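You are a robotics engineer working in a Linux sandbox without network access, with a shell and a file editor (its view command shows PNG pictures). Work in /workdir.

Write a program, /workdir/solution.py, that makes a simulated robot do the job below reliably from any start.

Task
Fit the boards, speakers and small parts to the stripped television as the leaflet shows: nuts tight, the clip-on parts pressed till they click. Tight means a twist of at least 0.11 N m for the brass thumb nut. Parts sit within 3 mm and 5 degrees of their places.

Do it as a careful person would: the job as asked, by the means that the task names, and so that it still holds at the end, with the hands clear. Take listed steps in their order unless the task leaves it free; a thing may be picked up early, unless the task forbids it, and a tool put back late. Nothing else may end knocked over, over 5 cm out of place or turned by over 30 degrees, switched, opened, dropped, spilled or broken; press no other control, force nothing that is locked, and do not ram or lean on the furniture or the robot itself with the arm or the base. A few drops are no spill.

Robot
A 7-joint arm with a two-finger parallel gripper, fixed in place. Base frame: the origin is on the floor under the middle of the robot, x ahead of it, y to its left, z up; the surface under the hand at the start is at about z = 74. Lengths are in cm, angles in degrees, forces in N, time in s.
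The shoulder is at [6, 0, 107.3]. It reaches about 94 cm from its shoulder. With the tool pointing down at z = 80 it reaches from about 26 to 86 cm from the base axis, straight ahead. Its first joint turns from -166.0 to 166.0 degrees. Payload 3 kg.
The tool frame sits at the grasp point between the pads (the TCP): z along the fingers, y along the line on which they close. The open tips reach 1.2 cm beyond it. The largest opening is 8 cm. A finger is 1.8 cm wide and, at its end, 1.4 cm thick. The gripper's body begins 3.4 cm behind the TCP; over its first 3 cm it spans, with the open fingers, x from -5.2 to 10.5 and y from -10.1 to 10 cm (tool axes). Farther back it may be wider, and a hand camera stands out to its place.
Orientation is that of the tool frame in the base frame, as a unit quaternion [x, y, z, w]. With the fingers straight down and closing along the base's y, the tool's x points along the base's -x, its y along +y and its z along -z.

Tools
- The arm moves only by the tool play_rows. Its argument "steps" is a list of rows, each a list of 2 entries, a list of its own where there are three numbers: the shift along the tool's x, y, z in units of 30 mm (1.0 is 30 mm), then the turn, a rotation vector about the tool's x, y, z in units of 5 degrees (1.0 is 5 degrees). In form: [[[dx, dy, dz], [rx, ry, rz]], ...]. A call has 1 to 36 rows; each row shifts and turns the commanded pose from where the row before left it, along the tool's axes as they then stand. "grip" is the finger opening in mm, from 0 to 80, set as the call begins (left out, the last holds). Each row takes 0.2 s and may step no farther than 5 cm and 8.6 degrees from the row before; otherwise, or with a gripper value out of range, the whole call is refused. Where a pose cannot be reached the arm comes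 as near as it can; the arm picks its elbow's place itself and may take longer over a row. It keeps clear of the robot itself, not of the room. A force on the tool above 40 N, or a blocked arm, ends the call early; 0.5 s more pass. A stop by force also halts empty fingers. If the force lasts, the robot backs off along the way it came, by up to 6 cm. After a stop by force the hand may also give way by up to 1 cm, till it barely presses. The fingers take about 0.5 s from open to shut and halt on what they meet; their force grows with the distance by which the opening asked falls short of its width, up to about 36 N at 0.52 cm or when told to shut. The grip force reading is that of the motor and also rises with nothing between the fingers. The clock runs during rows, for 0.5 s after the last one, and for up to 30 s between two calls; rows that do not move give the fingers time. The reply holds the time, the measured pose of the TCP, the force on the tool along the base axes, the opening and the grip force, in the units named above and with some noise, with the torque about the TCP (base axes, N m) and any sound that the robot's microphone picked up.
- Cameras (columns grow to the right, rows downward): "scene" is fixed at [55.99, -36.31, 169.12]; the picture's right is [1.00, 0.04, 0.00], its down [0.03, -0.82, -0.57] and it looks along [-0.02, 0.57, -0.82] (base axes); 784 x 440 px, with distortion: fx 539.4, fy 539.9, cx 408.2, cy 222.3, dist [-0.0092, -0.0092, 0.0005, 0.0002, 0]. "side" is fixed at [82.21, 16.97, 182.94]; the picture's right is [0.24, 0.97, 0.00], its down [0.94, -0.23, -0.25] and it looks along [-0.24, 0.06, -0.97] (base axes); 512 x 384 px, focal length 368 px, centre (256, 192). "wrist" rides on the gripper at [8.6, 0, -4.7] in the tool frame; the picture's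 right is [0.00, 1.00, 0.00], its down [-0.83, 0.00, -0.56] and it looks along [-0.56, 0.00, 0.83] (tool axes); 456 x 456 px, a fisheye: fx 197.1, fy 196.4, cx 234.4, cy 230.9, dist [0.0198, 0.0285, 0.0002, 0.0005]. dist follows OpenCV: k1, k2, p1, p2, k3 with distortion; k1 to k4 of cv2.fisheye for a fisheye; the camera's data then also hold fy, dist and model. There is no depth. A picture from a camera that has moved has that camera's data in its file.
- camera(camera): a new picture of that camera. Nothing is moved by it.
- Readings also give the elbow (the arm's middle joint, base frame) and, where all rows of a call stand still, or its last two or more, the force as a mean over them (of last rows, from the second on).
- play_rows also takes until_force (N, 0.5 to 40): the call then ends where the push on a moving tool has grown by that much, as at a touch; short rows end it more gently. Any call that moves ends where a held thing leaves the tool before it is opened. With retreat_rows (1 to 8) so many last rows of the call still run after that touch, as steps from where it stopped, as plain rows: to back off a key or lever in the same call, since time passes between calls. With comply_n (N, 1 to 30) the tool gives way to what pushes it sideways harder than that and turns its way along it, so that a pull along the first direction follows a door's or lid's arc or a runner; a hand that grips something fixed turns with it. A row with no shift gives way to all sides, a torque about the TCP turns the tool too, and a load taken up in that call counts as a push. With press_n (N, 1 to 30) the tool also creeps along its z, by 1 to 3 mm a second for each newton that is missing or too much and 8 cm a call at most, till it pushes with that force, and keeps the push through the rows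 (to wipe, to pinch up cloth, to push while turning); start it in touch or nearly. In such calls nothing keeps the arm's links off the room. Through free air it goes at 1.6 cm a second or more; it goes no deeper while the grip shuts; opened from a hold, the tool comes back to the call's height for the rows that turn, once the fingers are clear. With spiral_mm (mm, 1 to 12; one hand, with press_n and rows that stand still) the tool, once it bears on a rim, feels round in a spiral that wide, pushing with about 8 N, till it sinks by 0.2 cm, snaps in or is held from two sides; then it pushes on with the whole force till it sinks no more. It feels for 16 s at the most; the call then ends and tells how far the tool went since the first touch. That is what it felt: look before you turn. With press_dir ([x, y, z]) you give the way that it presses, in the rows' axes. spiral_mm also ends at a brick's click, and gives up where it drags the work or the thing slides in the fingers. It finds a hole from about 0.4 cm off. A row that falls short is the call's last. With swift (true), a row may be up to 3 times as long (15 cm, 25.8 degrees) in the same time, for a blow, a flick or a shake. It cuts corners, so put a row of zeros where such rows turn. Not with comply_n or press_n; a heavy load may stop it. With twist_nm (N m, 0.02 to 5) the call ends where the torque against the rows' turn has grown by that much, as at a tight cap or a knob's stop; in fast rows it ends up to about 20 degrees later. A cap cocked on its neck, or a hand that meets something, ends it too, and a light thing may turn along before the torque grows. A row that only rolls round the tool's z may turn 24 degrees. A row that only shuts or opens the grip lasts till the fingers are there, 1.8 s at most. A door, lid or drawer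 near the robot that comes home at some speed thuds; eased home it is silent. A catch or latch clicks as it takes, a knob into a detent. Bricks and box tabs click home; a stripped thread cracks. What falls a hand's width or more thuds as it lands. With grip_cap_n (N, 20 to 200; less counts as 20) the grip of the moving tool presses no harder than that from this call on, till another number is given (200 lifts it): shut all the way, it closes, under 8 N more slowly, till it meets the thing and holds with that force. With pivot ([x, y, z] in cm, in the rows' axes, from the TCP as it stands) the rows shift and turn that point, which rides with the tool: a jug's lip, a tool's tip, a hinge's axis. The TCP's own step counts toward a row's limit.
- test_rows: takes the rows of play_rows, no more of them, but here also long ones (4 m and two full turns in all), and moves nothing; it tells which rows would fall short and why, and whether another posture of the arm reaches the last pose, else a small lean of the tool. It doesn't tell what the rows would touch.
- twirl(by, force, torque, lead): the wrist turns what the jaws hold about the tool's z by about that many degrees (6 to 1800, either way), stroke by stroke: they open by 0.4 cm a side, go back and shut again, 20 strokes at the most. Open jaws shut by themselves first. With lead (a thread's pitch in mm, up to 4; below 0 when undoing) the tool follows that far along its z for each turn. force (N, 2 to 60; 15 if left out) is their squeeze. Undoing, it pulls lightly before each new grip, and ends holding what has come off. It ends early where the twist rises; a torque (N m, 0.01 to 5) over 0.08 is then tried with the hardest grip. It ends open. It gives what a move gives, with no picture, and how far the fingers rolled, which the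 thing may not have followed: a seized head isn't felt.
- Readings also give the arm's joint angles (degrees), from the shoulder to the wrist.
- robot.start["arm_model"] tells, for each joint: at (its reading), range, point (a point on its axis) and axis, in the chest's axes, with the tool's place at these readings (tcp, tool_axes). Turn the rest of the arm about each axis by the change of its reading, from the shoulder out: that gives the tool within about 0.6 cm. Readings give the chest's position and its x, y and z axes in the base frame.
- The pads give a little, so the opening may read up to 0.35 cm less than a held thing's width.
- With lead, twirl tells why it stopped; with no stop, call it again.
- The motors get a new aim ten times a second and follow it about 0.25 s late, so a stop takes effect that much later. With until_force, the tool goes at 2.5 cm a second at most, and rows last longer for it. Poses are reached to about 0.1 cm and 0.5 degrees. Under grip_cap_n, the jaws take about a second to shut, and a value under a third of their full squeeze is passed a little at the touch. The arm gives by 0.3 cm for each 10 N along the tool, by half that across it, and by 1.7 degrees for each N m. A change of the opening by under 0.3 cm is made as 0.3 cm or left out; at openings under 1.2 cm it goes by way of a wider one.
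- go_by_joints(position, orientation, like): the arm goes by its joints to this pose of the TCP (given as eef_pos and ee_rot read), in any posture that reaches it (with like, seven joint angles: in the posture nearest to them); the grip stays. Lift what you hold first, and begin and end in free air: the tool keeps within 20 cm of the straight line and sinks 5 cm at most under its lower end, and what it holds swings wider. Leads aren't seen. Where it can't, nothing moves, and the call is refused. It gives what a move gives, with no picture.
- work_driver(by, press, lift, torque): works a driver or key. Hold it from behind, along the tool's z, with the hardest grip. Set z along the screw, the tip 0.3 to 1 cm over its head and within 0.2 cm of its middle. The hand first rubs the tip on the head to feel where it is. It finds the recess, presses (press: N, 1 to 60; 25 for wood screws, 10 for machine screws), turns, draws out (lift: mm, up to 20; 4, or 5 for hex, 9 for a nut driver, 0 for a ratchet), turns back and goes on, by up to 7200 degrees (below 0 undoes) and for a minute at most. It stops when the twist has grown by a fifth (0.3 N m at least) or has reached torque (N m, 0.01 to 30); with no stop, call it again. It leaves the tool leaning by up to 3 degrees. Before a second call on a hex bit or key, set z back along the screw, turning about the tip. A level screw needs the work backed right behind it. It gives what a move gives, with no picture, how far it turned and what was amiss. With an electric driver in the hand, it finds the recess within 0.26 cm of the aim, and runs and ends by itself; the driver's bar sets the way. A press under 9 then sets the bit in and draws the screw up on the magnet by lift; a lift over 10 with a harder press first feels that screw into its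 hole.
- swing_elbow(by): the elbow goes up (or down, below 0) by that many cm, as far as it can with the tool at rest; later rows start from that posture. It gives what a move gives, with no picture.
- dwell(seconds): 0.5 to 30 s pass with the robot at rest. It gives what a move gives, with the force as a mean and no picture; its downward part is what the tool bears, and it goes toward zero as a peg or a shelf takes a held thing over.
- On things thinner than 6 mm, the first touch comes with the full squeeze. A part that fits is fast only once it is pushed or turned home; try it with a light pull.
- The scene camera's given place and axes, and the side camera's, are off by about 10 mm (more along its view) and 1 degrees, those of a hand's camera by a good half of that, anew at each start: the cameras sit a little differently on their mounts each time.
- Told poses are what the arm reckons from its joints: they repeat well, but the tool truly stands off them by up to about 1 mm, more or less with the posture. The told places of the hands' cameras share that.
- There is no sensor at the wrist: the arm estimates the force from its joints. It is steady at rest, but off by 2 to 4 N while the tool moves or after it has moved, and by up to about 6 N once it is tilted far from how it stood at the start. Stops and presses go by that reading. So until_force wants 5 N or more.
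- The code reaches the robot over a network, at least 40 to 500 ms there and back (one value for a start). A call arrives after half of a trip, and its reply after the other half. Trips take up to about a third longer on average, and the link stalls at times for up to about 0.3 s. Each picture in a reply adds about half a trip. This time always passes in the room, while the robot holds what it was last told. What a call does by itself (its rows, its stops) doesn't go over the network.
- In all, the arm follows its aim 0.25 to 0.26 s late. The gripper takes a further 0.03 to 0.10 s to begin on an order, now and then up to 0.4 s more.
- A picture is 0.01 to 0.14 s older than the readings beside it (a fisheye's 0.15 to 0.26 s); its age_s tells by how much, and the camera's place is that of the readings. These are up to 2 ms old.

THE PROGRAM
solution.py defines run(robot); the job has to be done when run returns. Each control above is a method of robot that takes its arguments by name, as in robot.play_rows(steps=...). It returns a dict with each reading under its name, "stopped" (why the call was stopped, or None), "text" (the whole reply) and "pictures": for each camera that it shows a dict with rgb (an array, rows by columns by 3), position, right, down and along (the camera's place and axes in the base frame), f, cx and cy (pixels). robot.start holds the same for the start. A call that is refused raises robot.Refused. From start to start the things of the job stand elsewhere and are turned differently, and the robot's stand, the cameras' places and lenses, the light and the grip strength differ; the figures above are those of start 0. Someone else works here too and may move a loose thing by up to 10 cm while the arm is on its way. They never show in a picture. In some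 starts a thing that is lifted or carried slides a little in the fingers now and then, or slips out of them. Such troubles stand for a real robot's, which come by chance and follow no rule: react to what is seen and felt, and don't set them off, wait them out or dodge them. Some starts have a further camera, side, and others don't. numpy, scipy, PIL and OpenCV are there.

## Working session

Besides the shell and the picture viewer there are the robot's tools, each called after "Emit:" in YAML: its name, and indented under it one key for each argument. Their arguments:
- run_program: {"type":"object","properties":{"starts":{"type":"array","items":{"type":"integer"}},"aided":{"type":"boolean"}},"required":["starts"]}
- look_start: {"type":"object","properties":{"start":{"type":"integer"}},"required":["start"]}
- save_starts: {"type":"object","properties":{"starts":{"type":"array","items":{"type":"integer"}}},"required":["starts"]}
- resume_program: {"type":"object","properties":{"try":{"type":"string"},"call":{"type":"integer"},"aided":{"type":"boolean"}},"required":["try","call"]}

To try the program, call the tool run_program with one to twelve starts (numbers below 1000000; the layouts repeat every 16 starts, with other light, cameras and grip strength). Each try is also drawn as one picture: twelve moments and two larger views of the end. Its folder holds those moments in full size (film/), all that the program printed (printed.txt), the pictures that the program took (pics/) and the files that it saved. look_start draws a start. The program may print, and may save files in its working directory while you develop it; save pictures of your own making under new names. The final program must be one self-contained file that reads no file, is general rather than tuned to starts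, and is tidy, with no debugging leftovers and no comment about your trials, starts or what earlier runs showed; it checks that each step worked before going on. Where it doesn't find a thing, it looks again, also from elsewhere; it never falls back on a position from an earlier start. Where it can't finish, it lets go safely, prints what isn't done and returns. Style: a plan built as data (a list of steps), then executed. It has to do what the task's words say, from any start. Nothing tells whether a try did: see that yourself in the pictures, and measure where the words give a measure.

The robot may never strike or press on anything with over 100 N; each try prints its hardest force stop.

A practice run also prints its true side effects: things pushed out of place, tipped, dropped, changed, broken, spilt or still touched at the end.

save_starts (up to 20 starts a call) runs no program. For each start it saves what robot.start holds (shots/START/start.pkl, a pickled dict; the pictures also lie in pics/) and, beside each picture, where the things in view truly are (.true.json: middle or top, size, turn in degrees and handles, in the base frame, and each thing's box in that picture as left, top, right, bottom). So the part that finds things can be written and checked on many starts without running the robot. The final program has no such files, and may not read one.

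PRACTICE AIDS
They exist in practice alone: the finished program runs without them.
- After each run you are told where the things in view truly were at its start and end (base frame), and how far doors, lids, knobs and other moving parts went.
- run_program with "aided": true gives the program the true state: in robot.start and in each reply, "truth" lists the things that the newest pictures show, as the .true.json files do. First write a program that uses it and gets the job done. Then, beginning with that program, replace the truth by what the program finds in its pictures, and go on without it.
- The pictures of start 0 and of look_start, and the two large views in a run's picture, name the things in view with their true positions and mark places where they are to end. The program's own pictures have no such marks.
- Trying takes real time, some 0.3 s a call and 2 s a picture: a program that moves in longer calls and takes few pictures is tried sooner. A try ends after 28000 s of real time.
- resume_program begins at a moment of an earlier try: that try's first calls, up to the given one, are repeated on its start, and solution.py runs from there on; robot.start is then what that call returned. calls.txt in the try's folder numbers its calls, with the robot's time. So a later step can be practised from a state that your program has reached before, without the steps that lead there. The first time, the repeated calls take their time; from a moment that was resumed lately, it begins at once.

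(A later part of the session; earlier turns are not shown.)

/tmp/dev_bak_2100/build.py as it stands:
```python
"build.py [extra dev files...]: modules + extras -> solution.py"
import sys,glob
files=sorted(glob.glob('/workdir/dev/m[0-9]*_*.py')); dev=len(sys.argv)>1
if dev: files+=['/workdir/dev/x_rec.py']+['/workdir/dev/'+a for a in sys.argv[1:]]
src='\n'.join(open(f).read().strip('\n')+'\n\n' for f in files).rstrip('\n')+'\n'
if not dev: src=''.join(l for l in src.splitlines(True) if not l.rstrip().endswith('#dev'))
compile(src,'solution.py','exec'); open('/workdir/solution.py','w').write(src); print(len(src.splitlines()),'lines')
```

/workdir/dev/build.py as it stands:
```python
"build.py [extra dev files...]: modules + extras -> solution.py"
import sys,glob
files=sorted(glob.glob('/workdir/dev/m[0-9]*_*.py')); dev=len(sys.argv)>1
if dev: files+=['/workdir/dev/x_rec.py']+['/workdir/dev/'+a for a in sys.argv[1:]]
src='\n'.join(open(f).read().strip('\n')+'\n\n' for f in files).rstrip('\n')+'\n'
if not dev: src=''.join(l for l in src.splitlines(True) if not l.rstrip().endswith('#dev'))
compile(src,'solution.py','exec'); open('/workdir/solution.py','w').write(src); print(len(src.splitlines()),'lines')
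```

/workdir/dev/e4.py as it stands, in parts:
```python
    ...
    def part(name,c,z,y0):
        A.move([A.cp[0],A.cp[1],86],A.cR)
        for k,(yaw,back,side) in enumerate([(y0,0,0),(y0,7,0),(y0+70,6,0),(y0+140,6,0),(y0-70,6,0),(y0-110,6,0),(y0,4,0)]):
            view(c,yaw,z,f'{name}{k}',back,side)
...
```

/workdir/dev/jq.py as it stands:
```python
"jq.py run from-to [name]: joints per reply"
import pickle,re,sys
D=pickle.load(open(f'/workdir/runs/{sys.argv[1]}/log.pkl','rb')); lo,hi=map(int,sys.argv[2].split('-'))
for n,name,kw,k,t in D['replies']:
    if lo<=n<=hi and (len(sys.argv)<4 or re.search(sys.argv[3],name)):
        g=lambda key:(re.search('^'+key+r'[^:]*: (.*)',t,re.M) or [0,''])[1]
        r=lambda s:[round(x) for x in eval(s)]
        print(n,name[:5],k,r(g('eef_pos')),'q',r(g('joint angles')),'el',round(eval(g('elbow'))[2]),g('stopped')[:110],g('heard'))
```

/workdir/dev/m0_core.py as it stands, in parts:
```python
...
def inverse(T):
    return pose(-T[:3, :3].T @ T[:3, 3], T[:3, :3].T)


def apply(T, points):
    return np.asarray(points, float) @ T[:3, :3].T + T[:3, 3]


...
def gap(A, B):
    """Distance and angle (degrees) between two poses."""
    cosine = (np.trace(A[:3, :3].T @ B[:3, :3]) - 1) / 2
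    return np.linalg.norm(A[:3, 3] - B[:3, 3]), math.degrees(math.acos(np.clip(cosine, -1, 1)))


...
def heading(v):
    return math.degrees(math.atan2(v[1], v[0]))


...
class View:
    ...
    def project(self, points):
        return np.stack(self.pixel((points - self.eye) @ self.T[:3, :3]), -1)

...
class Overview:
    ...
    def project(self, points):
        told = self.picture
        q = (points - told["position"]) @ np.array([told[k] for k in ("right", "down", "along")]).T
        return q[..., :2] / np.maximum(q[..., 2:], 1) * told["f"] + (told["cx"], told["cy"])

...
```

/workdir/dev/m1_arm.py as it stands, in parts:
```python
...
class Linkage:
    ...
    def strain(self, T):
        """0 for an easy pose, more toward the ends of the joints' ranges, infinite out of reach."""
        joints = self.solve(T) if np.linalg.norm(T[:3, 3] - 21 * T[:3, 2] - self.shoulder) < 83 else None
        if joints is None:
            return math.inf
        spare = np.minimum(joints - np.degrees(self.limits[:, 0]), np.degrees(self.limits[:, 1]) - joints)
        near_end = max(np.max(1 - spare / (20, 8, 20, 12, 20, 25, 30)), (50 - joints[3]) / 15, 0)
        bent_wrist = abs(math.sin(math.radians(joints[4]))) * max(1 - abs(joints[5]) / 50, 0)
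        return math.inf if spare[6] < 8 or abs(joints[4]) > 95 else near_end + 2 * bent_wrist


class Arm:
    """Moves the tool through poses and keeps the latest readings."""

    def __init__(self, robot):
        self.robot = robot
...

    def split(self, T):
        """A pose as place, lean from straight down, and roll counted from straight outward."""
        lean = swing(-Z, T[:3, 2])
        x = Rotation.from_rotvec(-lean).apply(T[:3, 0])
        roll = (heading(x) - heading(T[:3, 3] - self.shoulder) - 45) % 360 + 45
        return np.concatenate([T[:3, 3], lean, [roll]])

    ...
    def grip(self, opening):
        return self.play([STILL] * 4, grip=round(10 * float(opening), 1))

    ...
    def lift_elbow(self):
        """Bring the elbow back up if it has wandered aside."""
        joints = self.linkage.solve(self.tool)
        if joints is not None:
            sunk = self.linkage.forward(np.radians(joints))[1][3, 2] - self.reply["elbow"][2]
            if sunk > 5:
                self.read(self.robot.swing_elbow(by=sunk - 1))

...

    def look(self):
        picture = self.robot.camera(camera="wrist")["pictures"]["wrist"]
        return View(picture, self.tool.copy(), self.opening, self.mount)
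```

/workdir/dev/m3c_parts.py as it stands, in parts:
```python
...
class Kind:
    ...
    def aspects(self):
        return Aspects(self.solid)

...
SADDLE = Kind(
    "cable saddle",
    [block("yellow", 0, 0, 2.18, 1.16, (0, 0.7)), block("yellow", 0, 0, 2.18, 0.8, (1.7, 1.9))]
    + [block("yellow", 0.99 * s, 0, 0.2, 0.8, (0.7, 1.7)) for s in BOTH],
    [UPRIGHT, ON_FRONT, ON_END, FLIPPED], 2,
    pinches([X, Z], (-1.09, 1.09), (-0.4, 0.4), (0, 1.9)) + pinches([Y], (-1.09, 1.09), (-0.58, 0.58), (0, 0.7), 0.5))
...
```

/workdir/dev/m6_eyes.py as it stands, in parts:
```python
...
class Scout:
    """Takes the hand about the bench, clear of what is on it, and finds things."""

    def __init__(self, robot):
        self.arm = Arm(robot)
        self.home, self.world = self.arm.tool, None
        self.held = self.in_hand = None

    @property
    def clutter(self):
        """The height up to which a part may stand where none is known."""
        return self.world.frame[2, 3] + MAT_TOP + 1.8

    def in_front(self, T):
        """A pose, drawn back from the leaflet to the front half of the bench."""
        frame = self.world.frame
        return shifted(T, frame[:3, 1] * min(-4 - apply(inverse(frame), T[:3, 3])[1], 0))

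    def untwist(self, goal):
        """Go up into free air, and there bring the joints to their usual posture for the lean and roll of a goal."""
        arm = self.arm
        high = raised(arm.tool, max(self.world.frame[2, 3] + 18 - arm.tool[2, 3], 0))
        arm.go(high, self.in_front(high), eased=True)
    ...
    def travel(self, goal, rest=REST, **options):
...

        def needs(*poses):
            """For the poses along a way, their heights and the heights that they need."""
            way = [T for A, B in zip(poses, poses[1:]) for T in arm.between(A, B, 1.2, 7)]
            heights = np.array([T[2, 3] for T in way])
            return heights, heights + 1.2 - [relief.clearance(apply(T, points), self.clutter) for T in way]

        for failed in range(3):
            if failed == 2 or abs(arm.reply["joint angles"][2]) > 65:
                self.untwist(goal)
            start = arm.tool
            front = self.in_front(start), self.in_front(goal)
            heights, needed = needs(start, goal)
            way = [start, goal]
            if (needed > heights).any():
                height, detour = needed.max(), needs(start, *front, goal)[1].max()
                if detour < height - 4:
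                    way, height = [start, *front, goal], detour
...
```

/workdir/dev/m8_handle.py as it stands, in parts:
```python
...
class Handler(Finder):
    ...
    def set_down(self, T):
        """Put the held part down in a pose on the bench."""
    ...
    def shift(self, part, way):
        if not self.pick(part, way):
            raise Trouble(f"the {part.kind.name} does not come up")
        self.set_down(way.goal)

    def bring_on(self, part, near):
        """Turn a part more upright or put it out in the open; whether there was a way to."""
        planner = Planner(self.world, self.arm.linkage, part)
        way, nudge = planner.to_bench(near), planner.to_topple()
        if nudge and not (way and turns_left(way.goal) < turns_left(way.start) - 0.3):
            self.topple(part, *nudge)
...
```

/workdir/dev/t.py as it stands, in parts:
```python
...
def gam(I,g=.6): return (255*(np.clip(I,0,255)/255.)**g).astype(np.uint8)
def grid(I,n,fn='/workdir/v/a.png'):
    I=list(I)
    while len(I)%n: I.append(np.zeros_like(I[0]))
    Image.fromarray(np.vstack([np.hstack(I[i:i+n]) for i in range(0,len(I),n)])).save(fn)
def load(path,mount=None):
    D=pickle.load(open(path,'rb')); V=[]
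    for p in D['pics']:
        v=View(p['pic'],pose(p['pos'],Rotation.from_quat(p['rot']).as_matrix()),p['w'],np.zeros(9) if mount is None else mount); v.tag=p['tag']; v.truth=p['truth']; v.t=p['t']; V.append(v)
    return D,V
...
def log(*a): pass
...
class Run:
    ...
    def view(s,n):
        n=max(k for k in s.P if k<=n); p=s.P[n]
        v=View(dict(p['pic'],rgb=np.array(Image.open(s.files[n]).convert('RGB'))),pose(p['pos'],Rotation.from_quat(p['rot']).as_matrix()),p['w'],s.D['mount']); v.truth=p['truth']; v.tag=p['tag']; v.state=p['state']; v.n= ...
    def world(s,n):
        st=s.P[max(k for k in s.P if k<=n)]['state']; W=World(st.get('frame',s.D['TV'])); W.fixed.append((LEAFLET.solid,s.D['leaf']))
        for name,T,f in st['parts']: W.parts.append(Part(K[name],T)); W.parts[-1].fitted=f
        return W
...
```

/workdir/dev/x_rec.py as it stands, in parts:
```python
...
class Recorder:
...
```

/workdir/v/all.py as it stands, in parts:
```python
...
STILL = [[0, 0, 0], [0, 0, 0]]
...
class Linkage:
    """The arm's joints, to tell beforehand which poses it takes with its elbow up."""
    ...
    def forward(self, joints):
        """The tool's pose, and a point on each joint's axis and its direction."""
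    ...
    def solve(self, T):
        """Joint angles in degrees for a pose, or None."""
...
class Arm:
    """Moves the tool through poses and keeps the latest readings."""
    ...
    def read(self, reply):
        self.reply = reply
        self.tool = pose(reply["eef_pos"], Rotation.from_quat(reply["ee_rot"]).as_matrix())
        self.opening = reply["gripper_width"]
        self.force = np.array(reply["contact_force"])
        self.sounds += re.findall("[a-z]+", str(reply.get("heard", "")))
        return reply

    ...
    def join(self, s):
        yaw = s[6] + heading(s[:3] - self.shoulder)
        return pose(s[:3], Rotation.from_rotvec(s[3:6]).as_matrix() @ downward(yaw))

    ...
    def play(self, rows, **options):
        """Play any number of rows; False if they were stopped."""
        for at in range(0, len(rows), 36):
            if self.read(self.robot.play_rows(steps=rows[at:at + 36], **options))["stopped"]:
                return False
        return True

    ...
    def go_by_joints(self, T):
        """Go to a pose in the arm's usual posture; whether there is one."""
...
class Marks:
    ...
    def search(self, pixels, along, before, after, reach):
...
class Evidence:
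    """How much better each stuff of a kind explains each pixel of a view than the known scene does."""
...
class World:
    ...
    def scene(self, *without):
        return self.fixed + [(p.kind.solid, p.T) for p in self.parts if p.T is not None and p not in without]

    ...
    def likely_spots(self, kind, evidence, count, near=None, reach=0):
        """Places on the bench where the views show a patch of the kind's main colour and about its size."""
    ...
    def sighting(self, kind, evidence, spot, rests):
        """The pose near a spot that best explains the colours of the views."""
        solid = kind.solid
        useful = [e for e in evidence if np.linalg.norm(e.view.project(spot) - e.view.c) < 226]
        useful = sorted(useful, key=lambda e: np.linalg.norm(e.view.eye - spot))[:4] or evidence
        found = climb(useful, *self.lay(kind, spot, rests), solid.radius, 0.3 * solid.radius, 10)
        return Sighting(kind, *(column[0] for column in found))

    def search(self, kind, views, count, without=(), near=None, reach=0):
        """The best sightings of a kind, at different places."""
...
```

```bash
cd /workdir; python dev/lg.py '029_start40' 17 19 | cut -c1-170 | head -90; grep -n "40 N\|force" runs/029_start113/calls.txt | head; python dev/jq.py 029_start113 1-913 | grep -i "force" | grep -v "changed by" | cut -c1-250
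```

```text
# 029_start40
878 2314 == 17 cable saddle 3951
884 2328 identify cable saddle .97/0.40/0.40 t98
886 2337 pick axZ o2.7 G[.8 -1. 1.] sl90 tilt15 c4.33 share .27 moved [-.02 -.01 .]
890 2344 shut 1.79 for 1.9 [-.03 .02 0 -.2 -.4 .] 41.2
891 2345 hold .84 .0
897 2356 set down .06 [.1 .1 2.6]
898 2358 open [.4 -.2 1.7] ['snap']
905 2371 identify cable saddle 1.25/0.63/0.42 t89
907 2376 pick axX o3.0 G[0 1.1 1.6] sl49 tilt40 c2.00 share .62 moved [-.02 .03 .03]
911 2383 shut 2.14 for 2.18 [.03 .02 .04 0 0 .2] 41.6
912 2384 hold .82 .0
917 2396 set down .03 [.3 .6 2.9]
918 2397 open [.1 .5 2.2] ['snap']
925 2410 identify cable saddle 1.01/0.40/0.24 t2
927 2414 pick axX o3.4 G[0 0 1.8] sl0 tilt2 c0.06 share .39 moved [-.01 -.02 -.02]
931 2421 shut 2.14 for 2.18 [.01 .01 -.01 -.1 .1 -.3] 41.0
932 2423 hold 1.21 .0
934 2427 hold 1.21 .0
934 2427 held .25>0.35 [-.01 -.01 -.14 -.1 3.2 .1] t3
934 2427 tv .51 [-.02 -.02 .02] [-.01 .01 -.2]
937 2431 over [.02 -.04 .67] .4
938 2432 down [-.04 -.04 .39] F[1. 0 1.] w2.14 stop 4
939 2439 spiral [-.01 -.1 .2] F[1. 0 1.] w2.14 stop 10 SANK {went [.03, -.05, .02], }
940 2442 press 12 [38.57 31.39 78.26] F[-2. -2. 12.] w2.14
941 2444 press 18 [38.55 31.41 78.14] F[-2. -2. 17.] w2.14 {'heard': 'snap'}
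943 2447 open [.6 -.3 1.] ['snap']
948 2456 tv .51 [.05 -.07 .01] [.07 .01 -.1]
948 2456 check 2 .37/0.58 [.01 0 -.1 .2 -.9 1.5] t1 ['snap']
948 2456 == 18 cable saddle 4246
954 2468 identify cable saddle .05/0.04/0.02 t81
978 2519 identify cable saddle .11/0.08/0.01 t157
984 2531 identify cable saddle .26/0.05/0.04 t18
990 2544 identify cable saddle .10/0.09/0.01 t96
996 2555 identify cable saddle .35/0.09/0.00 t124
996 2555 trouble the cable saddle is nowhere to be found 7.98
1005 2572 by joints [12.21 1.63 0 137.23 -.01 41.13 -47.66] [19.3, 1.5, -7.2, 137.4, .5, 40.8, -47.9] None
1019 2600 identify cable saddle .28/0.03/0.05 t176
1025 2613 identify cable saddle -.00/0.02/0.01 t131
1031 2626 identify cable saddle .17/0.06/0.01 t168
1037 2640 identify cable saddle .04/0.08/0.06 t106
1037 2640 trouble the cable saddle is nowhere to be found 7.98
1058 2681 identify cable saddle .08/0.03/0.01 t81
1064 2694 identify cable saddle .12/0.05/0.03 t92
1070 2707 identify cable saddle .32/0.05/0.09 t148
1076 2718 identify cable saddle .20/0.04/0.00 t85
1076 2718 trouble the cable saddle is nowhere to be found 7.98
1097 2760 identify cable saddle -.03/0.00/0.02 t5
1103 2773 identify cable saddle .28/0.08/0.02 t168
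1109 2787 identify cable saddle .05/0.03/0.02 t111
1115 2798 identify cable saddle .21/0.04/0.02 t168
1115 2798 trouble the cable saddle is nowhere to be found 7.98
1136 2840 identify cable saddle .06/0.06/0.01 t86
1142 2853 identify cable saddle .13/0.06/0.02 t11
1148 2866 identify cable saddle .26/0.05/0.00 t171
1154 2878 identify cable saddle .33/0.10/0.05 t164
1154 2878 trouble the cable saddle is nowhere to be found 7.98
1175 2919 identify cable saddle .12/0.05/0.01 t15
1181 2932 identify cable saddle .16/0.05/0.00 t73
1187 2945 identify cable saddle .35/0.08/0.08 t160
1193 2957 identify cable saddle .36/0.10/0.09 t165
1193 2957 trouble the cable saddle is nowhere to be found 7.98
1214 2998 identify cable saddle .08/0.05/0.02 t104
1220 3015 identify cable saddle 1.05/0.47/0.42 t101
1226 3031 identify cable saddle .17/0.07/0.09 t167
1232 3045 identify cable saddle .20/0.07/0.04 t178
1235 3055 pick axX o3.0 G[0 -1.3 1.3] sl68 tilt33 c2.52 share .54 moved [0 .03 -.]
1239 3062 shut 2.14 for 2.18 [.01 -.01 .01 -.3 .1 .2] 41.0
1240 3063 hold .57 .0
1245 3078 set down -.05 [.8 -1.3 -.6]
1246 3080 open [.7 -1.8 -1.1] ['snap']
1254 3097 identify cable saddle 1.05/0.43/0.30 t1
1264 3120 identify cable saddle 1.10/0.46/0.28 t1
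1284 3160 identify cable saddle 1.11/0.46/0.31 t1
1290 3173 identify cable saddle .05/0.09/0.04 t104
1296 3186 identify cable saddle .18/0.07/0.06 t166
1303 3200 identify cable saddle .28/0.06/0.08 t167
1305 3205 pick axX o3.0 G[0 -.2 1.8] sl0 tilt1 c0.32 share .39 moved [.01 .02 .02]
1309 3211 shut 2.14 for 2.18 [-.08 -.05 .04 -.1 0 .4] 41.2
1310 3213 hold 1.31 .0
1312 3220 hold 1.31 .0
1312 3220 held .23>0.38 [0 0 -.13 .1 1.6 -.1] t2
1312 3220 tv .44 [-.02 0 .04] [.06 .01 -.1]
1315 3223 over [.06 .01 .79] .4
1316 3226 down [.01 -.01 .13] F[0 -1. 2.] w2.14 stop 7
1317 3228 press 12 [44.43 28.01 78.11] F[-3. -3. 13.] w2.14
1318 3231 press 18 [44.43 28.01 78.11] F[-2. -4. 18.] w2.14
1319 3234 press 24 [44.44 28.01 78.1] F[-3. -5. 23.] w2.14
1320 3236 press 30 [44.45 28.02 78.1] F[-5. -6. 31.] w2.14
1321 3238 press on [44.45 28.03 78.1] F[-6. -7. 33.] w2.14
788 play_ 4 [54, 10, 78] q [26, 25, -12, 137, 15, 19, 1] el 133 the force on the tool passed its limit at 40 N (the readings are from after the stop); the commanded pose is n 
```

```bash
cd /workdir; sed -n 608,616p runs/029_start12/calls.txt | cut -c1-400; ls runs/029_start12; export OMP_NUM_THREADS=1; cat > dev/c_q.py <<'E'
exec(open('/workdir/dev/t.py').read())
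st=pickle.load(open('/workdir/shots/0/start.pkl','rb')); L=Linkage(st); print(np.degrees(L.limits).round())
import re
# statistics on wrist signs in all travel calls
import collections
for d in sorted(glob.glob('/workdir/runs/029_*')):
    D=pickle.load(open(d+'/log.pkl','rb')); Q=[]
    for n,name,kw,k,t in D['replies']:
        m=re.search(r'joint angles: (.*)',t)
        if m: Q.append([n]+eval(m[1]))
    Q=np.array(Q); a,b=Q[:-1],Q[1:]
    cross=(a[:,6]*b[:,6]<0)&(abs(a[:,6]-b[:,6])>15)
    print(d[-12:],'calls',len(Q),'j6<0',(Q[:,6]<0).sum(),'j6<-15',(Q[:,6]<-15).sum(),'|j5|>95',(abs(Q[:,5])>95).sum(),'cross',cross.sum(),'max j5',abs(Q[:,5]).max(),'max j3',abs(Q[:,3]).max())
    if d.endswith(('36','39','34')):
        for x,y in zip(a[cross],b[cross]): print('    ',int(y[0]),x[1:].round(),y[1:].round())
E
python dev/c_q.py
```

```text
608 1778.9 s play_rows
609 1782.4 s play_rows
610 1785.1 s play_rows
611 1787.3 s play_rows
612 1790.2 s play_rows
613 1791.2 s play_rows
614 1793.7 s play_rows
615 1799.0 s play_rows
616 1799.3 s camera
calls.txt
dev.txt
film
film.png
log.pkl
pics
printed.txt
solution.py
[[-164.  164.]
 [ -99.   99.]
 [-164.  164.]
 [   6.  174.]
 [-164.  164.]
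 [ -33.  179.]
 [-209.  119.]]
029_start113 calls 676 j6<0 5 j6<-15 0 |j5|>95 0 cross 0 max j5 70.2 max j3 59.7
/029_start12 calls 625 j6<0 118 j6<-15 110 |j5|>95 73 cross 14 max j5 158.7 max j3 62.3
/029_start22 calls 658 j6<0 0 j6<-15 0 |j5|>95 0 cross 0 max j5 92.7 max j3 40.6
/029_start29 calls 669 j6<0 0 j6<-15 0 |j5|>95 0 cross 0 max j5 79.6 max j3 53.1
/029_start30 calls 692 j6<0 6 j6<-15 0 |j5|>95 0 cross 2 max j5 57.8 max j3 52.6
/029_start32 calls 679 j6<0 6 j6<-15 0 |j5|>95 0 cross 2 max j5 56.9 max j3 51.0
/029_start34 calls 639 j6<0 0 j6<-15 0 |j5|>95 0 cross 0 max j5 58.2 max j3 55.2
/029_start35 calls 650 j6<0 0 j6<-15 0 |j5|>95 0 cross 0 max j5 80.3 max j3 45.9
/029_start36 calls 730 j6<0 6 j6<-15 6 |j5|>95 0 cross 2 max j5 60.8 max j3 50.1
     804 [ 52.  23. -30. 136.  27.  26.  42.] [  19.   29.   -7.  152.  -12.  -32. -104.]
     811 [  19.   30.   -7.  149.  -13.  -30. -103.] [ 47.  28. -14. 121.  30.  38.  52.]
/029_start37 calls 685 j6<0 0 j6<-15 0 |j5|>95 0 cross 0 max j5 64.6 max j3 53.2
/029_start39 calls 762 j6<0 0 j6<-15 0 |j5|>95 0 cross 0 max j5 68.0 max j3 53.9
/029_start40 calls 943 j6<0 0 j6<-15 0 |j5|>95 0 cross 0 max j5 74.1 max j3 71.0
```

```bash
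cd /workdir; export OMP_NUM_THREADS=1; cat > dev/e18.py <<'E'
def run(robot):
    R=Recorder(robot); arm=Arm(R); L=arm.linkage
    def gj(T,like,tag):
        try:
            r=arm.read(R.go_by_joints(position=T[:3,3].tolist(),like=list(map(float,like)),orientation=Rotation.from_matrix(T[:3,:3]).as_quat().tolist()))
            print(tag,'ok',np.round(like),'->',r['joint angles'],r['stopped'],r['t'])
            return True
        except robot.Refused as e: print(tag,'refused',np.round(like),e)
    def follow(q1,tag,n=30):
        q0=np.array(arm.reply['joint angles']); P=[L.forward(np.radians(q0+(q1-q0)*t))[0] for t in np.linspace(0,1,n+1)[1:]]
        rows=[]; last=arm.tool
        for T in P:
            D=inverse(last)@T; last=T; rows.append([(D[:3,3]/3).tolist(),(Rotation.from_matrix(D[:3,:3]).as_rotvec(degrees=True)/5).tolist()])
        arm.play(rows+[STILL]*2); print(tag,'follow',np.round(q1),'->',arm.reply['joint angles'],gap(arm.tool,P[-1]),arm.reply['stopped'],'zmin',min(T[2,3] for T in P).round(1))
    for q in ([102,16,-8,120,137,-25,-194],[100,14,-8,115,103,-30,-178]):
        q=np.array(q,float); T=L.forward(np.radians(q))[0]; print('T',T[:3,3])
        if not gj(T,q,'set'):
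            follow(q,'set')
        good=L.solve(arm.tool); print('good',good)
        if good is not None:
            if not gj(arm.tool,good,'same pose'):
                D=arm.join(np.r_[arm.tool[:3,3],0,0,0,180]); 
                if not gj(D,L.solve(D),'down'): follow(good,'unflip')
    q=np.array([102,16,-8,120,137,-25,-194.]); follow(q,'again'); follow(L.solve(arm.tool),'unflip')
    q=np.array([80,16,0,125,-25,-29,-9.]); follow(q,'neg'); follow(np.array([100,16,0,115,-75,40,-10.]),'cross')
    q=np.array([80,16,0,125,40,-29,-9.]); follow(q,'neg'); follow(np.array([100,16,0,115,-75,40,-10.]),'cross')
E
python dev/build.py e18.py
```

```text
2257 lines
```

Emit:
run_program:
  starts: [12]
  aided: true

```text
start 12: the program ran to its end; ended at 67 s after 10 calls; force stops 0; side effects: none; picture: runs/030_start12/film.png
truly, at the start (base frame, cm): nylon spacer middle [28.0, 26.2, 74.6], turned 40.0 degrees; nylon spacer middle [35.3, 26.8, 75.4], turned 90.0 degrees; nylon spacer middle [32.6, 25.0, 75.4], turned 46.0 degrees; nylon spacer middle [45.8, 8.2, 74.6], turned -97.0 degrees; green main board middle [80.8, 17.2, 76.8], turned 101.0 degrees; blue timing board middle [20.6, 60.2, 76.3], turned -45.0 degrees; brass thumb nut middle [29.3, 34.8, 75.5], turned -62.0 degrees; brass thumb nut middle [34.8, 18.3, 74.7], turned 98.0 degrees; brass thumb nut middle [38.2, 20.8, 75.5], turned 112.0 degrees; brass thumb nut middle [52.5, 8.6, 75.5], turned -45.0 degrees; black heat sink middle [54.5, 3.7, 75.6], turned 16.0 degrees; brown supply board middle [32.7, 66.3, 77.1], turned 174.0 degrees; tin shield middle [27.7, 52.5, 75.8], turned -45.0 degrees; small speaker middle [22.0, 48.1, 76.0], turned -45.0 degrees; small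 speaker middle [79.2, -7.1, 75.2], turned -162.0 degrees; white mains inlet middle [14.9, 53.2, 75.7], turned 9.0 degrees
truly, at the end (base frame, cm): nylon spacer middle [28.0, 26.2, 74.6], turned 40.0 degrees; nylon spacer middle [35.3, 26.8, 75.4], turned 90.0 degrees; nylon spacer middle [32.6, 25.0, 75.4], turned 46.0 degrees; nylon spacer middle [45.8, 8.2, 74.6], turned -97.0 degrees; green main board middle [80.8, 17.2, 76.8], turned 101.0 degrees; blue timing board middle [20.6, 60.2, 76.3], turned -45.0 degrees; brass thumb nut middle [29.3, 34.8, 75.5], turned -62.0 degrees; brass thumb nut middle [34.8, 18.3, 74.7], turned 98.0 degrees; brass thumb nut middle [38.2, 20.8, 75.5], turned 112.0 degrees; brass thumb nut middle [52.5, 8.6, 75.5], turned -45.0 degrees; black heat sink middle [54.5, 3.7, 75.6], turned 16.0 degrees; brown supply board middle [32.7, 66.3, 77.1], turned 174.0 degrees; tin shield middle [27.7, 52.5, 75.8], turned -45.0 degrees; small speaker middle [22.0, 48.1, 76.0], turned -45.0 degrees; small speaker middle [79.2, -7.1, 75.2], turned -162.0 degrees; white mains inlet middle [14.9, 53.2, 75.7], turned 9.0 degrees
T [14.02 51.69 94.75]
set ok [ 102.   16.   -8.  120.  137.  -25. -194.] -> [101.8, 16.0, -7.5, 120.1, 136.2, -25.0, -193.1] None 6.0
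good [ 76.87   1.85   0.   143.25 -64.72  11.84  -6.89]
same pose ok [ 77.   2.   0. 143. -65.  12.  -7.] -> [89.2, 2.0, -12.4, 143.3, -64.6, 11.4, -6.7] None 12.0
T [ 21.21  59.3  107.25]
set ok [ 100.   14.   -8.  115.  103.  -30. -178.] -> [94.3, 13.8, -1.7, 115.6, 100.6, -31.2, -176.2] None 18.0
good [ 73.23   0.56   0.   128.35 -87.    16.53  -1.69]
same pose ok [ 73.   1.   0. 128. -87.  17.  -2.] -> [86.9, 0.6, -13.8, 128.3, -86.4, 16.2, -2.2] None 23.4
again follow [ 102.   16.   -8.  120.  137.  -25. -194.] -> [163.6, 13.2, -83.8, 148.1, -28.7, 1.9, -33.3] (np.float64(0.11127810081324603), 0.46146964338002994) None zmin 94.7
unflip follow [ 77.   2.   0. 143. -66.  12.  -6.] -> [162.9, 12.3, -83.5, 147.8, -31.8, 2.4, -31.0] (np.float64(0.09125274075538437), 0.228640841261215) None zmin 90.9
neg follow [ 80.  16.   0. 125. -25. -29.  -9.] -> [94.0, 16.7, -16.4, 124.0, -31.0, -30.3, -0.2] (np.float64(0.07685610398206486), 0.31984262350092335) None zmin 94.9
cross follow [100.  16.   0. 115. -75.  40. -10.] -> [114.5, 16.5, -15.9, 115.3, -71.3, 36.5, -11.0] (np.float64(0.07273870140301962), 0.16952354334497075) None zmin 99.6
neg follow [ 80.  16.   0. 125.  40. -29.  -9.] -> [104.8, 17.4, -29.8, 127.7, 24.4, -25.7, 10.8] (np.float64(0.13346209750161742), 0.28748173186237275) None zmin 99.6
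cross follow [100.  16.   0. 115. -75.  40. -10.] -> [141.4, 21.7, -45.9, 116.4, -59.9, 28.4, -16.0] (np.float64(0.0792813953075657), 0.15876039053742677) None zmin 98.5
```

```bash
cd /workdir; export OMP_NUM_THREADS=1; python - <<'E'
p='dev/m1_arm.py'; s=open(p).read()
old=s[s.index("        if joints is not None:\n            with contextlib"):s.index("    def look(self)")]
new='''        if joints is None:
            return False
        try:
            self.read(self.robot.go_by_joints(position=T[:3, 3].tolist(), like=joints.tolist(),
                                              orientation=Rotation.from_matrix(T[:3, :3]).as_quat().tolist()))
        except self.robot.Refused:
            log("refused", joints, traceback.format_exc().splitlines()[-1])  #dev
            return False
        log("by joints", joints, self.reply["joint angles"], self.reply["stopped"])  #dev
        return True

'''
s=s.replace(old,new); open(p,'w').write(s)
p='dev/m6_eyes.py'; s=open(p).read()
s=s.replace('''            if failed == 2 or abs(arm.reply["joint angles"][2]) > 65:
''','''            if failed == 2 or arm.twisted:
''')
open(p,'w').write(s)
p='dev/m1_arm.py'; s=open(p).read()
s=s.replace('''    def split(self, T):''','''    @property
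    def twisted(self):
        """Whether the elbow has wandered far aside or the wrist is bent the wrong way, so that rows may run into a limit."""
        joints = self.reply["joint angles"]
        return abs(joints[2]) > 65 or abs(joints[4]) > 100 or joints[5] < -10

    def split(self, T):''')
open(p,'w').write(s)
E
sed 's/R.tag=9; log(.==.,9)/R.tag=11; log("==",11)/; s/PLAN\[9\]/PLAN[11]/' dev/e17.py > dev/e19.py; cat dev/e19.py; python dev/build.py e19.py
```

```text
def run(robot):
    R=Recorder(robot); S=R.S=Fitter(R); arm=S.arm
    V=S.get_bearings()+S.survey(); S.enter([s.kind for s in PLAN],V); W=S.world; R.tag=11; log("==",11)
    try:
        S.carry_out(PLAN[11]); log('DONE')
    except Exception: log(traceback.format_exc())
    R.save()
2247 lines
```

Emit:
run_program:
  starts: [12]
  aided: true

```text
start 12: the program ran to its end; ended at 213 s after 90 calls; force stops 0; side effects: none; picture: runs/031_start12/film.png
truly, at the start (base frame, cm): nylon spacer middle [28.0, 26.2, 74.6], turned 40.0 degrees; nylon spacer middle [35.3, 26.8, 75.4], turned 90.0 degrees; nylon spacer middle [32.6, 25.0, 75.4], turned 46.0 degrees; nylon spacer middle [45.8, 8.2, 74.6], turned -97.0 degrees; green main board middle [80.8, 17.2, 76.8], turned 101.0 degrees; blue timing board middle [20.6, 60.2, 76.3], turned -45.0 degrees; brass thumb nut middle [29.3, 34.8, 75.5], turned -62.0 degrees; brass thumb nut middle [34.8, 18.3, 74.7], turned 98.0 degrees; brass thumb nut middle [38.2, 20.8, 75.5], turned 112.0 degrees; brass thumb nut middle [52.5, 8.6, 75.5], turned -45.0 degrees; black heat sink middle [54.5, 3.7, 75.6], turned 16.0 degrees; brown supply board middle [32.7, 66.3, 77.1], turned 174.0 degrees; tin shield middle [27.7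, 52.5, 75.8], turned -45.0 degrees; small speaker middle [22.0, 48.1, 76.0], turned -45.0 degrees; small speaker middle [79.2, -7.1, 75.2], turned -162.0 degrees; white mains inlet middle [14.9, 53.2, 75.7], turned 9.0 degrees
truly, at the end (base frame, cm): nylon spacer middle [28.0, 26.2, 74.6], turned 40.0 degrees; nylon spacer middle [35.3, 26.8, 75.4], turned 90.0 degrees; nylon spacer middle [32.6, 25.0, 75.4], turned 46.0 degrees; nylon spacer middle [45.8, 8.2, 74.6], turned -97.0 degrees; green main board middle [80.8, 17.2, 76.8], turned 101.0 degrees; blue timing board middle [20.6, 60.2, 76.3], turned -45.0 degrees; brass thumb nut middle [29.3, 34.8, 75.5], turned -62.0 degrees; brass thumb nut middle [34.8, 18.3, 74.7], turned 98.0 degrees; brass thumb nut middle [38.2, 20.8, 75.5], turned 112.0 degrees; brass thumb nut middle [52.5, 8.6, 75.5], turned -45.0 degrees; black heat sink middle [54.5, 3.7, 75.6], turned 16.0 degrees; brown supply board middle [32.7, 66.3, 77.1], turned 174.0 degrees; tin shield middle [27.7, 52.5, 75.8], turned -45.0 degrees; small speaker middle [22.0, 48.1, 76.0], turned -45.0 degrees; small speaker middle [79.2, -7.1, 75.2], turned -162.0 degrees; white mains inlet middle [35.2, 42.3, 77.5], turned 135.0 degrees
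```

```bash
cd /workdir; python dev/lg.py '031_*' | cut -c1-330 | head -60
```

```text
# 031_start12
36 75 == 11
42 108 identify mains inlet 1.27/0.56/0.03 t91/90 e[.1 0 .]
44 114 identify mains inlet 1.26/0.56/0.07 t90/90 e[.1 0 .]
46 124 pick axX o4.0 G[0 1. 1.7] sl57 tilt33 c2.07 share .47 moved [-.01 .04 .04]
50 130 shut 2.74 for 2.76 [-.01 .04 -.03 .1 .3 .1] 34.3
51 132 hold 1.27 .0
53 139 by joints [90.33 7.17 0 135.5 -75.64 48.13 -46.89] [87.5, 7.2, 3.0, 135.5, -76.0, 48.6, -46.6] None
58 148 set down .04 [-.7 2.3 1.4]
59 149 open [-.3 2.6 .9] []
66 162 identify mains inlet 1.25/0.62/0.20 t0/0 e[.1 0 .1]
68 170 pick axY o2.9 G[0 0 2.1] sl0 tilt0 c-.05 share .59 moved [.01 -.02 .03]
72 176 shut 1.73 for 1.74 [0 -.02 -.01 -.3 .1 -.2] 34.1
73 178 hold 1.23 .0
75 183 hold 1.23 .0
75 183 held .38>0.38 [-.01 .02 -.02 -.1 .1 .] t0/1 e[0 0 .1]
75 183 tv .58 [.04 0 .02] [.03 .01 -.1]
78 187 over [-.03 .04 .96] .63
79 190 down [-.03 .01 .18] F[0 -1. .] w1.73 stop 10
80 192 press 12 [35.27 42.28 78.7] F[-3. -4. 12.] w1.73
81 195 press 18 [35.28 42.29 78.68] F[-4. -6. 19.] w1.73
82 198 press 24 [35.29 42.31 78.67] F[-5. -8. 24.] w1.73
83 201 press 30 [35.27 42.29 78.58] F[-6. -7. 27.] w1.73 {'heard': 'snap'}
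85 204 open [-.9 -1. -1.] ['snap']
90 212 tv .51 [.02 .03 -.02] [.02 .04 -.1]
90 212 check 2 .38/0.63 [-.04 -.03 -.01 -1.1 1.1 1.3] t2/0 e[.1 0 .1] ['snap']
90 212 DONE
```

```bash
cd /workdir; export OMP_NUM_THREADS=1; python - <<'E'
p='dev/m1_arm.py'; s=open(p).read()
s=s.replace('''        bent_wrist = abs(math.sin(math.radians(joints[4]))) * max(1 - abs(joints[5]) / 50, 0)
        return math.inf if spare[6] < 8 or abs(joints[4]) > 95 else near_end + 2 * bent_wrist
''','''        bent_aside = abs(math.sin(math.radians(joints[4]))) * max(1 - abs(joints[5]) / 50, 0)
        bent_back = max(-joints[5], 0) / 8
        return math.inf if spare[6] < 8 or abs(joints[4]) > 95 else near_end + 2 * bent_aside + bent_back
''')
open(p,'w').write(s)
p='dev/m8_handle.py'; s=open(p).read()
s=s.replace('''        self.set_down(way.goal)

''','''        try:
            self.set_down(way.goal)
        except Trouble:
            part.failures.append(way.start @ way.grip.G)
            raise

''')
open(p,'w').write(s)
E
cat > dev/c_q.py <<'E'
exec(open('/workdir/dev/t.py').read())
R=Run('029_start40'); W=R.world(1235); F=R.D['TV']
for p in W.parts:
    if p.kind is SADDLE: print(p.fitted,apply(inverse(F),p.centre),p.centre)
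P=[p for p in W.parts if p.kind is SADDLE and not p.fitted][0].centre
print('leaflet',apply(inverse(F),R.D['leaf'][:3,3]),heading((inverse(F)@R.D['leaf'])[:3,0]))
for n in (200,954,978,984,990,996,1019,1025): print(n,[apply(inverse(F),p.centre).round(1) for p in R.world(n).parts if p.kind is SADDLE and p.T is not None])
ns=[n for n in sorted(R.P) if 996<n<1014]; print(ns)
I=[]
for n in ns+[1216]:
    v=R.view(n); im=gam(v.rgb).copy(); q=v.project(P); cv2.circle(im,tuple(int(a) for a in q),16,(255,0,255),1); I.append(im); print(n,q.round(),np.linalg.norm(v.eye-P).round())
grid(I,4)
E
python dev/c_q.py
```

```text
True [-6.937 -5.779  0.95 ] [38.635 31.404 77.369]
False [ 48.947 -11.208  -1.906] [ 74.244 -12.007  74.513]
leaflet [-1.5 22.  11.4] -3.0000000000000044
200 [array([-30.7, -21.5,  -1.4]), array([-55.9,  12.7,  -0.9])]
954 [array([-6.9, -5.8,  1. ]), array([-55.9,  12.7,  -0.9])]
978 [array([-6.9, -5.8,  1. ]), array([-53.8,  22.8,  -2. ])]
984 [array([-6.9, -5.8,  1. ]), array([-55.6,  13.4,  -1.1])]
990 [array([-6.9, -5.8,  1. ]), array([-52. ,  22.4,  -1.3])]
996 [array([-6.9, -5.8,  1. ]), array([-51.5,  20.2,  -0.6])]
1019 [array([-6.9, -5.8,  1. ]), array([-54.9,   9.8,  -1. ])]
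1025 [array([-6.9, -5.8,  1. ]), array([-53.7,  13.4,  -1.2])]
[999, 1001, 1003, 1007, 1009, 1011, 1013]
999 [-35. 203.] 73.0
1001 [ -2. 195.] 55.0
1003 [ 49. 187.] 39.0
1007 [148. 176.] 27.0
1009 [187. -58.] 33.0
1011 [-55. 206.] 90.0
1013 [-76. 166.] 90.0
1216 [227. 231.] 11.0
```

View /workdir/v/a.png

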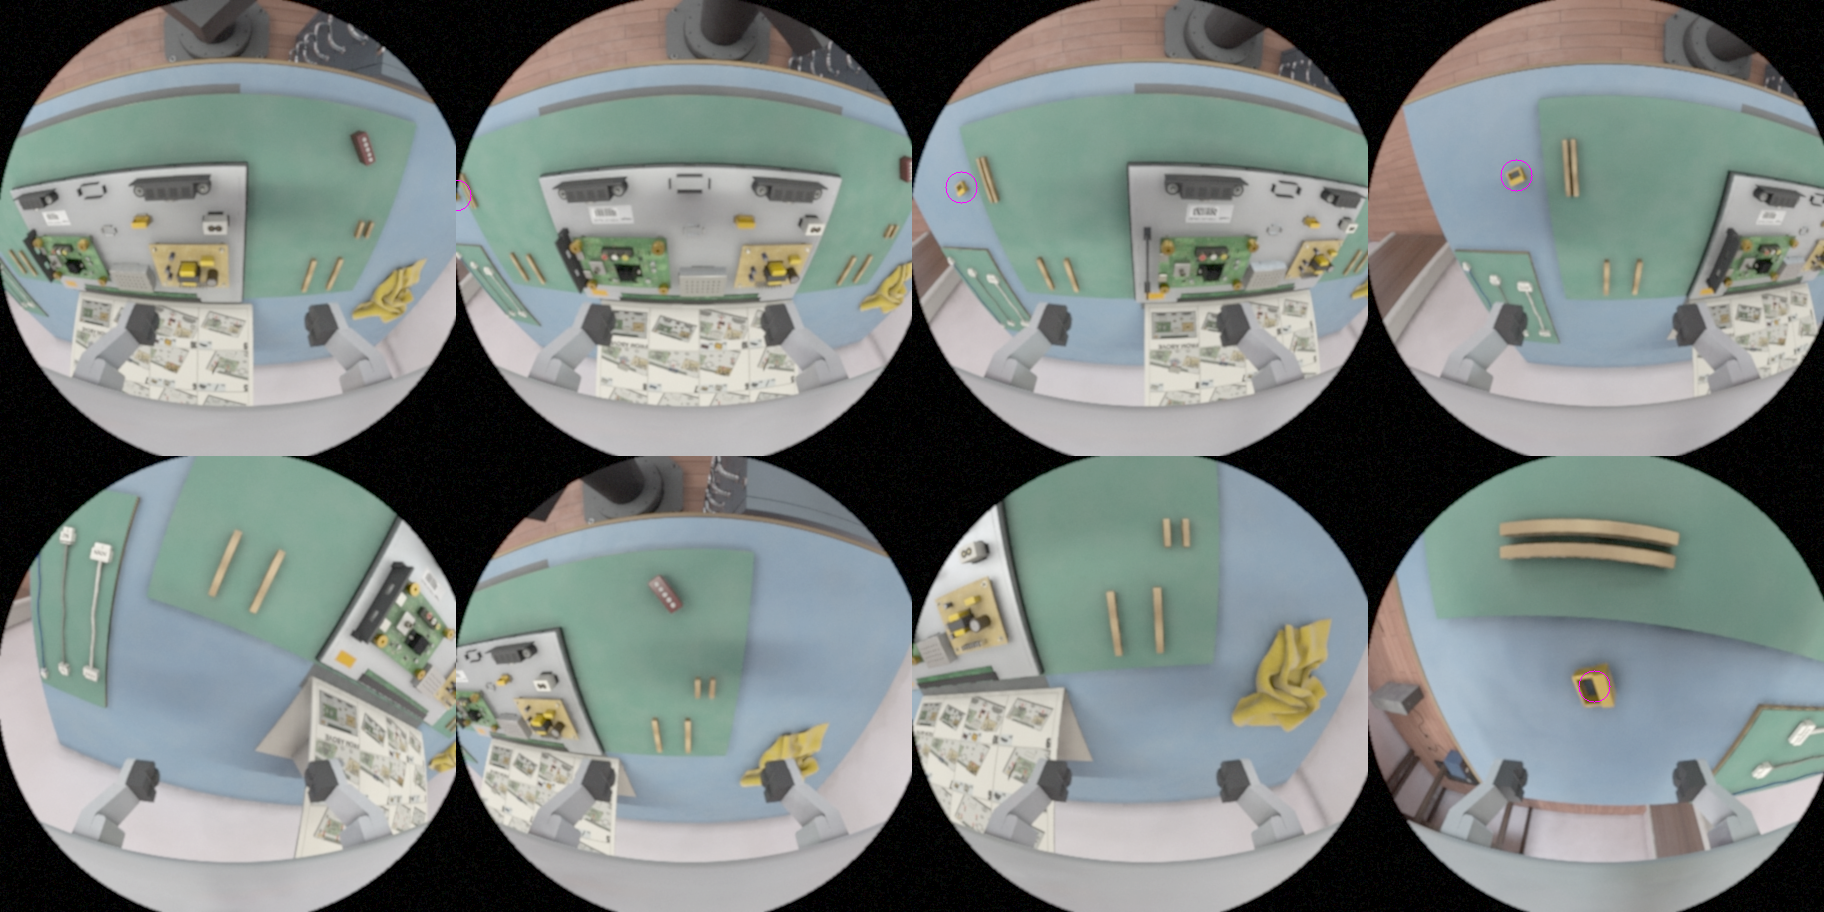

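```bash
cd /workdir; export OMP_NUM_THREADS=1; cat dev/c_find.py; cat > dev/c_q.py <<'E'
exec(open('/workdir/dev/t.py').read())
R=Run('029_start40'); W=R.world(996); F=R.D['TV']
p=[p for p in W.parts if p.kind is SADDLE and not p.fitted][0]
V=[R.view(n) for n in sorted(R.P) if 996<n<1014]
ev=[Evidence(v,W.scene(p),SADDLE) for v in V]
for s in W.likely_spots(SADDLE,ev,14):
    g=W.sighting(SADDLE,ev,s,SADDLE.rests); print(apply(inverse(F),s).round(1),round(g.share,2),round(g.merit))
grid([np.dstack([np.clip(128+127*e.gain[SADDLE.aspects.main].max(0),0,255).astype(np.uint8)]*3) for e in ev],4)
E
python dev/c_q.py
```

```text
exec(open('/workdir/dev/t.py').read())
import os
from multiprocessing import Pool
for k in ALLK: k.aspects
def one(s):
    TV,V=calibrated(s); W=World(TV); tr=truths(V); t0=time.time(); lines=[]; W.find_leaflet(V[0:6]); L=inverse(TV)@W.fixed[2][1]; pass
    for kind in ALLK:
        n=COUNT.get(kind,1); F=W.search(kind,V[0:6],n); mine=[t for t in tr if kind_of(t['name']) is kind]; txt=''
        for f in F[:n]:
            W.parts.append(Part(kind,f.T)); txt+=f' {f.share*100:.0f}'
            if mine:
                t=min(mine,key=lambda t:np.linalg.norm(f.centre-t['centre'])); e=f.centre-t['centre']; tilt=angle(f.T[:3,2],Z)
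                dt=abs(tilt-t['tilt']); dt=min(dt,abs(180-tilt-t['tilt'])) if kind is SPACER else dt
                dy=(heading(f.T[:3,0])-t['yaw']+90*(kind is SOCKET_PLATE)); per=360/kind.folds if kind.folds else 1e-9; dy=(dy+per/2)%per-per/2
                if (np.linalg.norm(e)>.55 and (len(mine)==n or np.linalg.norm(e)<3)) or (np.linalg.norm(e)<3 and (dt>14 or abs(dy)>12)): txt+=f'[e{np.linalg.norm(e):.1f} t{tilt:.0f}/{t["tilt"]} y{dy:.0f}]' if np.linalg.norm(e)<3 else '[@%.0f,%.0f]'%tuple(apply(inverse(TV),f.centre)[:2])
        lines.append(f'{kind.name.split()[-1 if kind in(INLET,SPACER,NUT,SADDLE,SOCKET_PLATE,HEAT_SINK,SHIELD) else 0][:4]}{txt}'+(f'|{F[n].share*100:.0f}' if len(F)>n and F[n].share>F[n-1].share-.2 else ''))
    print(s,f'{time.time()-t0:.0f}s','; '.join(lines),flush=True)
    return [(p.kind.name,p.T) for p in W.parts]
if __name__=='__main__':
    ss=[int(a) for a in sys.argv[1:]] or range(16)
    with Pool(2) as p: R=p.map(one,ss,1)
    if len(ss)==16: pickle.dump(R,open('v/found16.pkl','wb'))
[-54.9   9.5  -0.9] 0.35 147
[-52.9  14.3  -0.9] 0.34 125
[ 48.3 -11.   -0.9] 0.28 87
[-53.3  12.7  -0.9] 0.34 127
[-53.3  21.9  -0.9] 0.31 96
[-50.9  20.3  -0.9] 0.3 98
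[-54.1  11.1  -0.9] 0.36 142
[-50.9  21.9  -0.9] 0.31 97
[-53.3  15.9  -0.9] 0.34 125
[-54.9  21.9  -0.9] 0.34 85
[16.3 -2.6  2.9] -0.83 -52
[-13.7  -0.2   2.6] 0.09 50
[ 49.9 -11.   -0.9] 0.32 93
[ 3.9 -2.6  2.9] -0.21 -117
```

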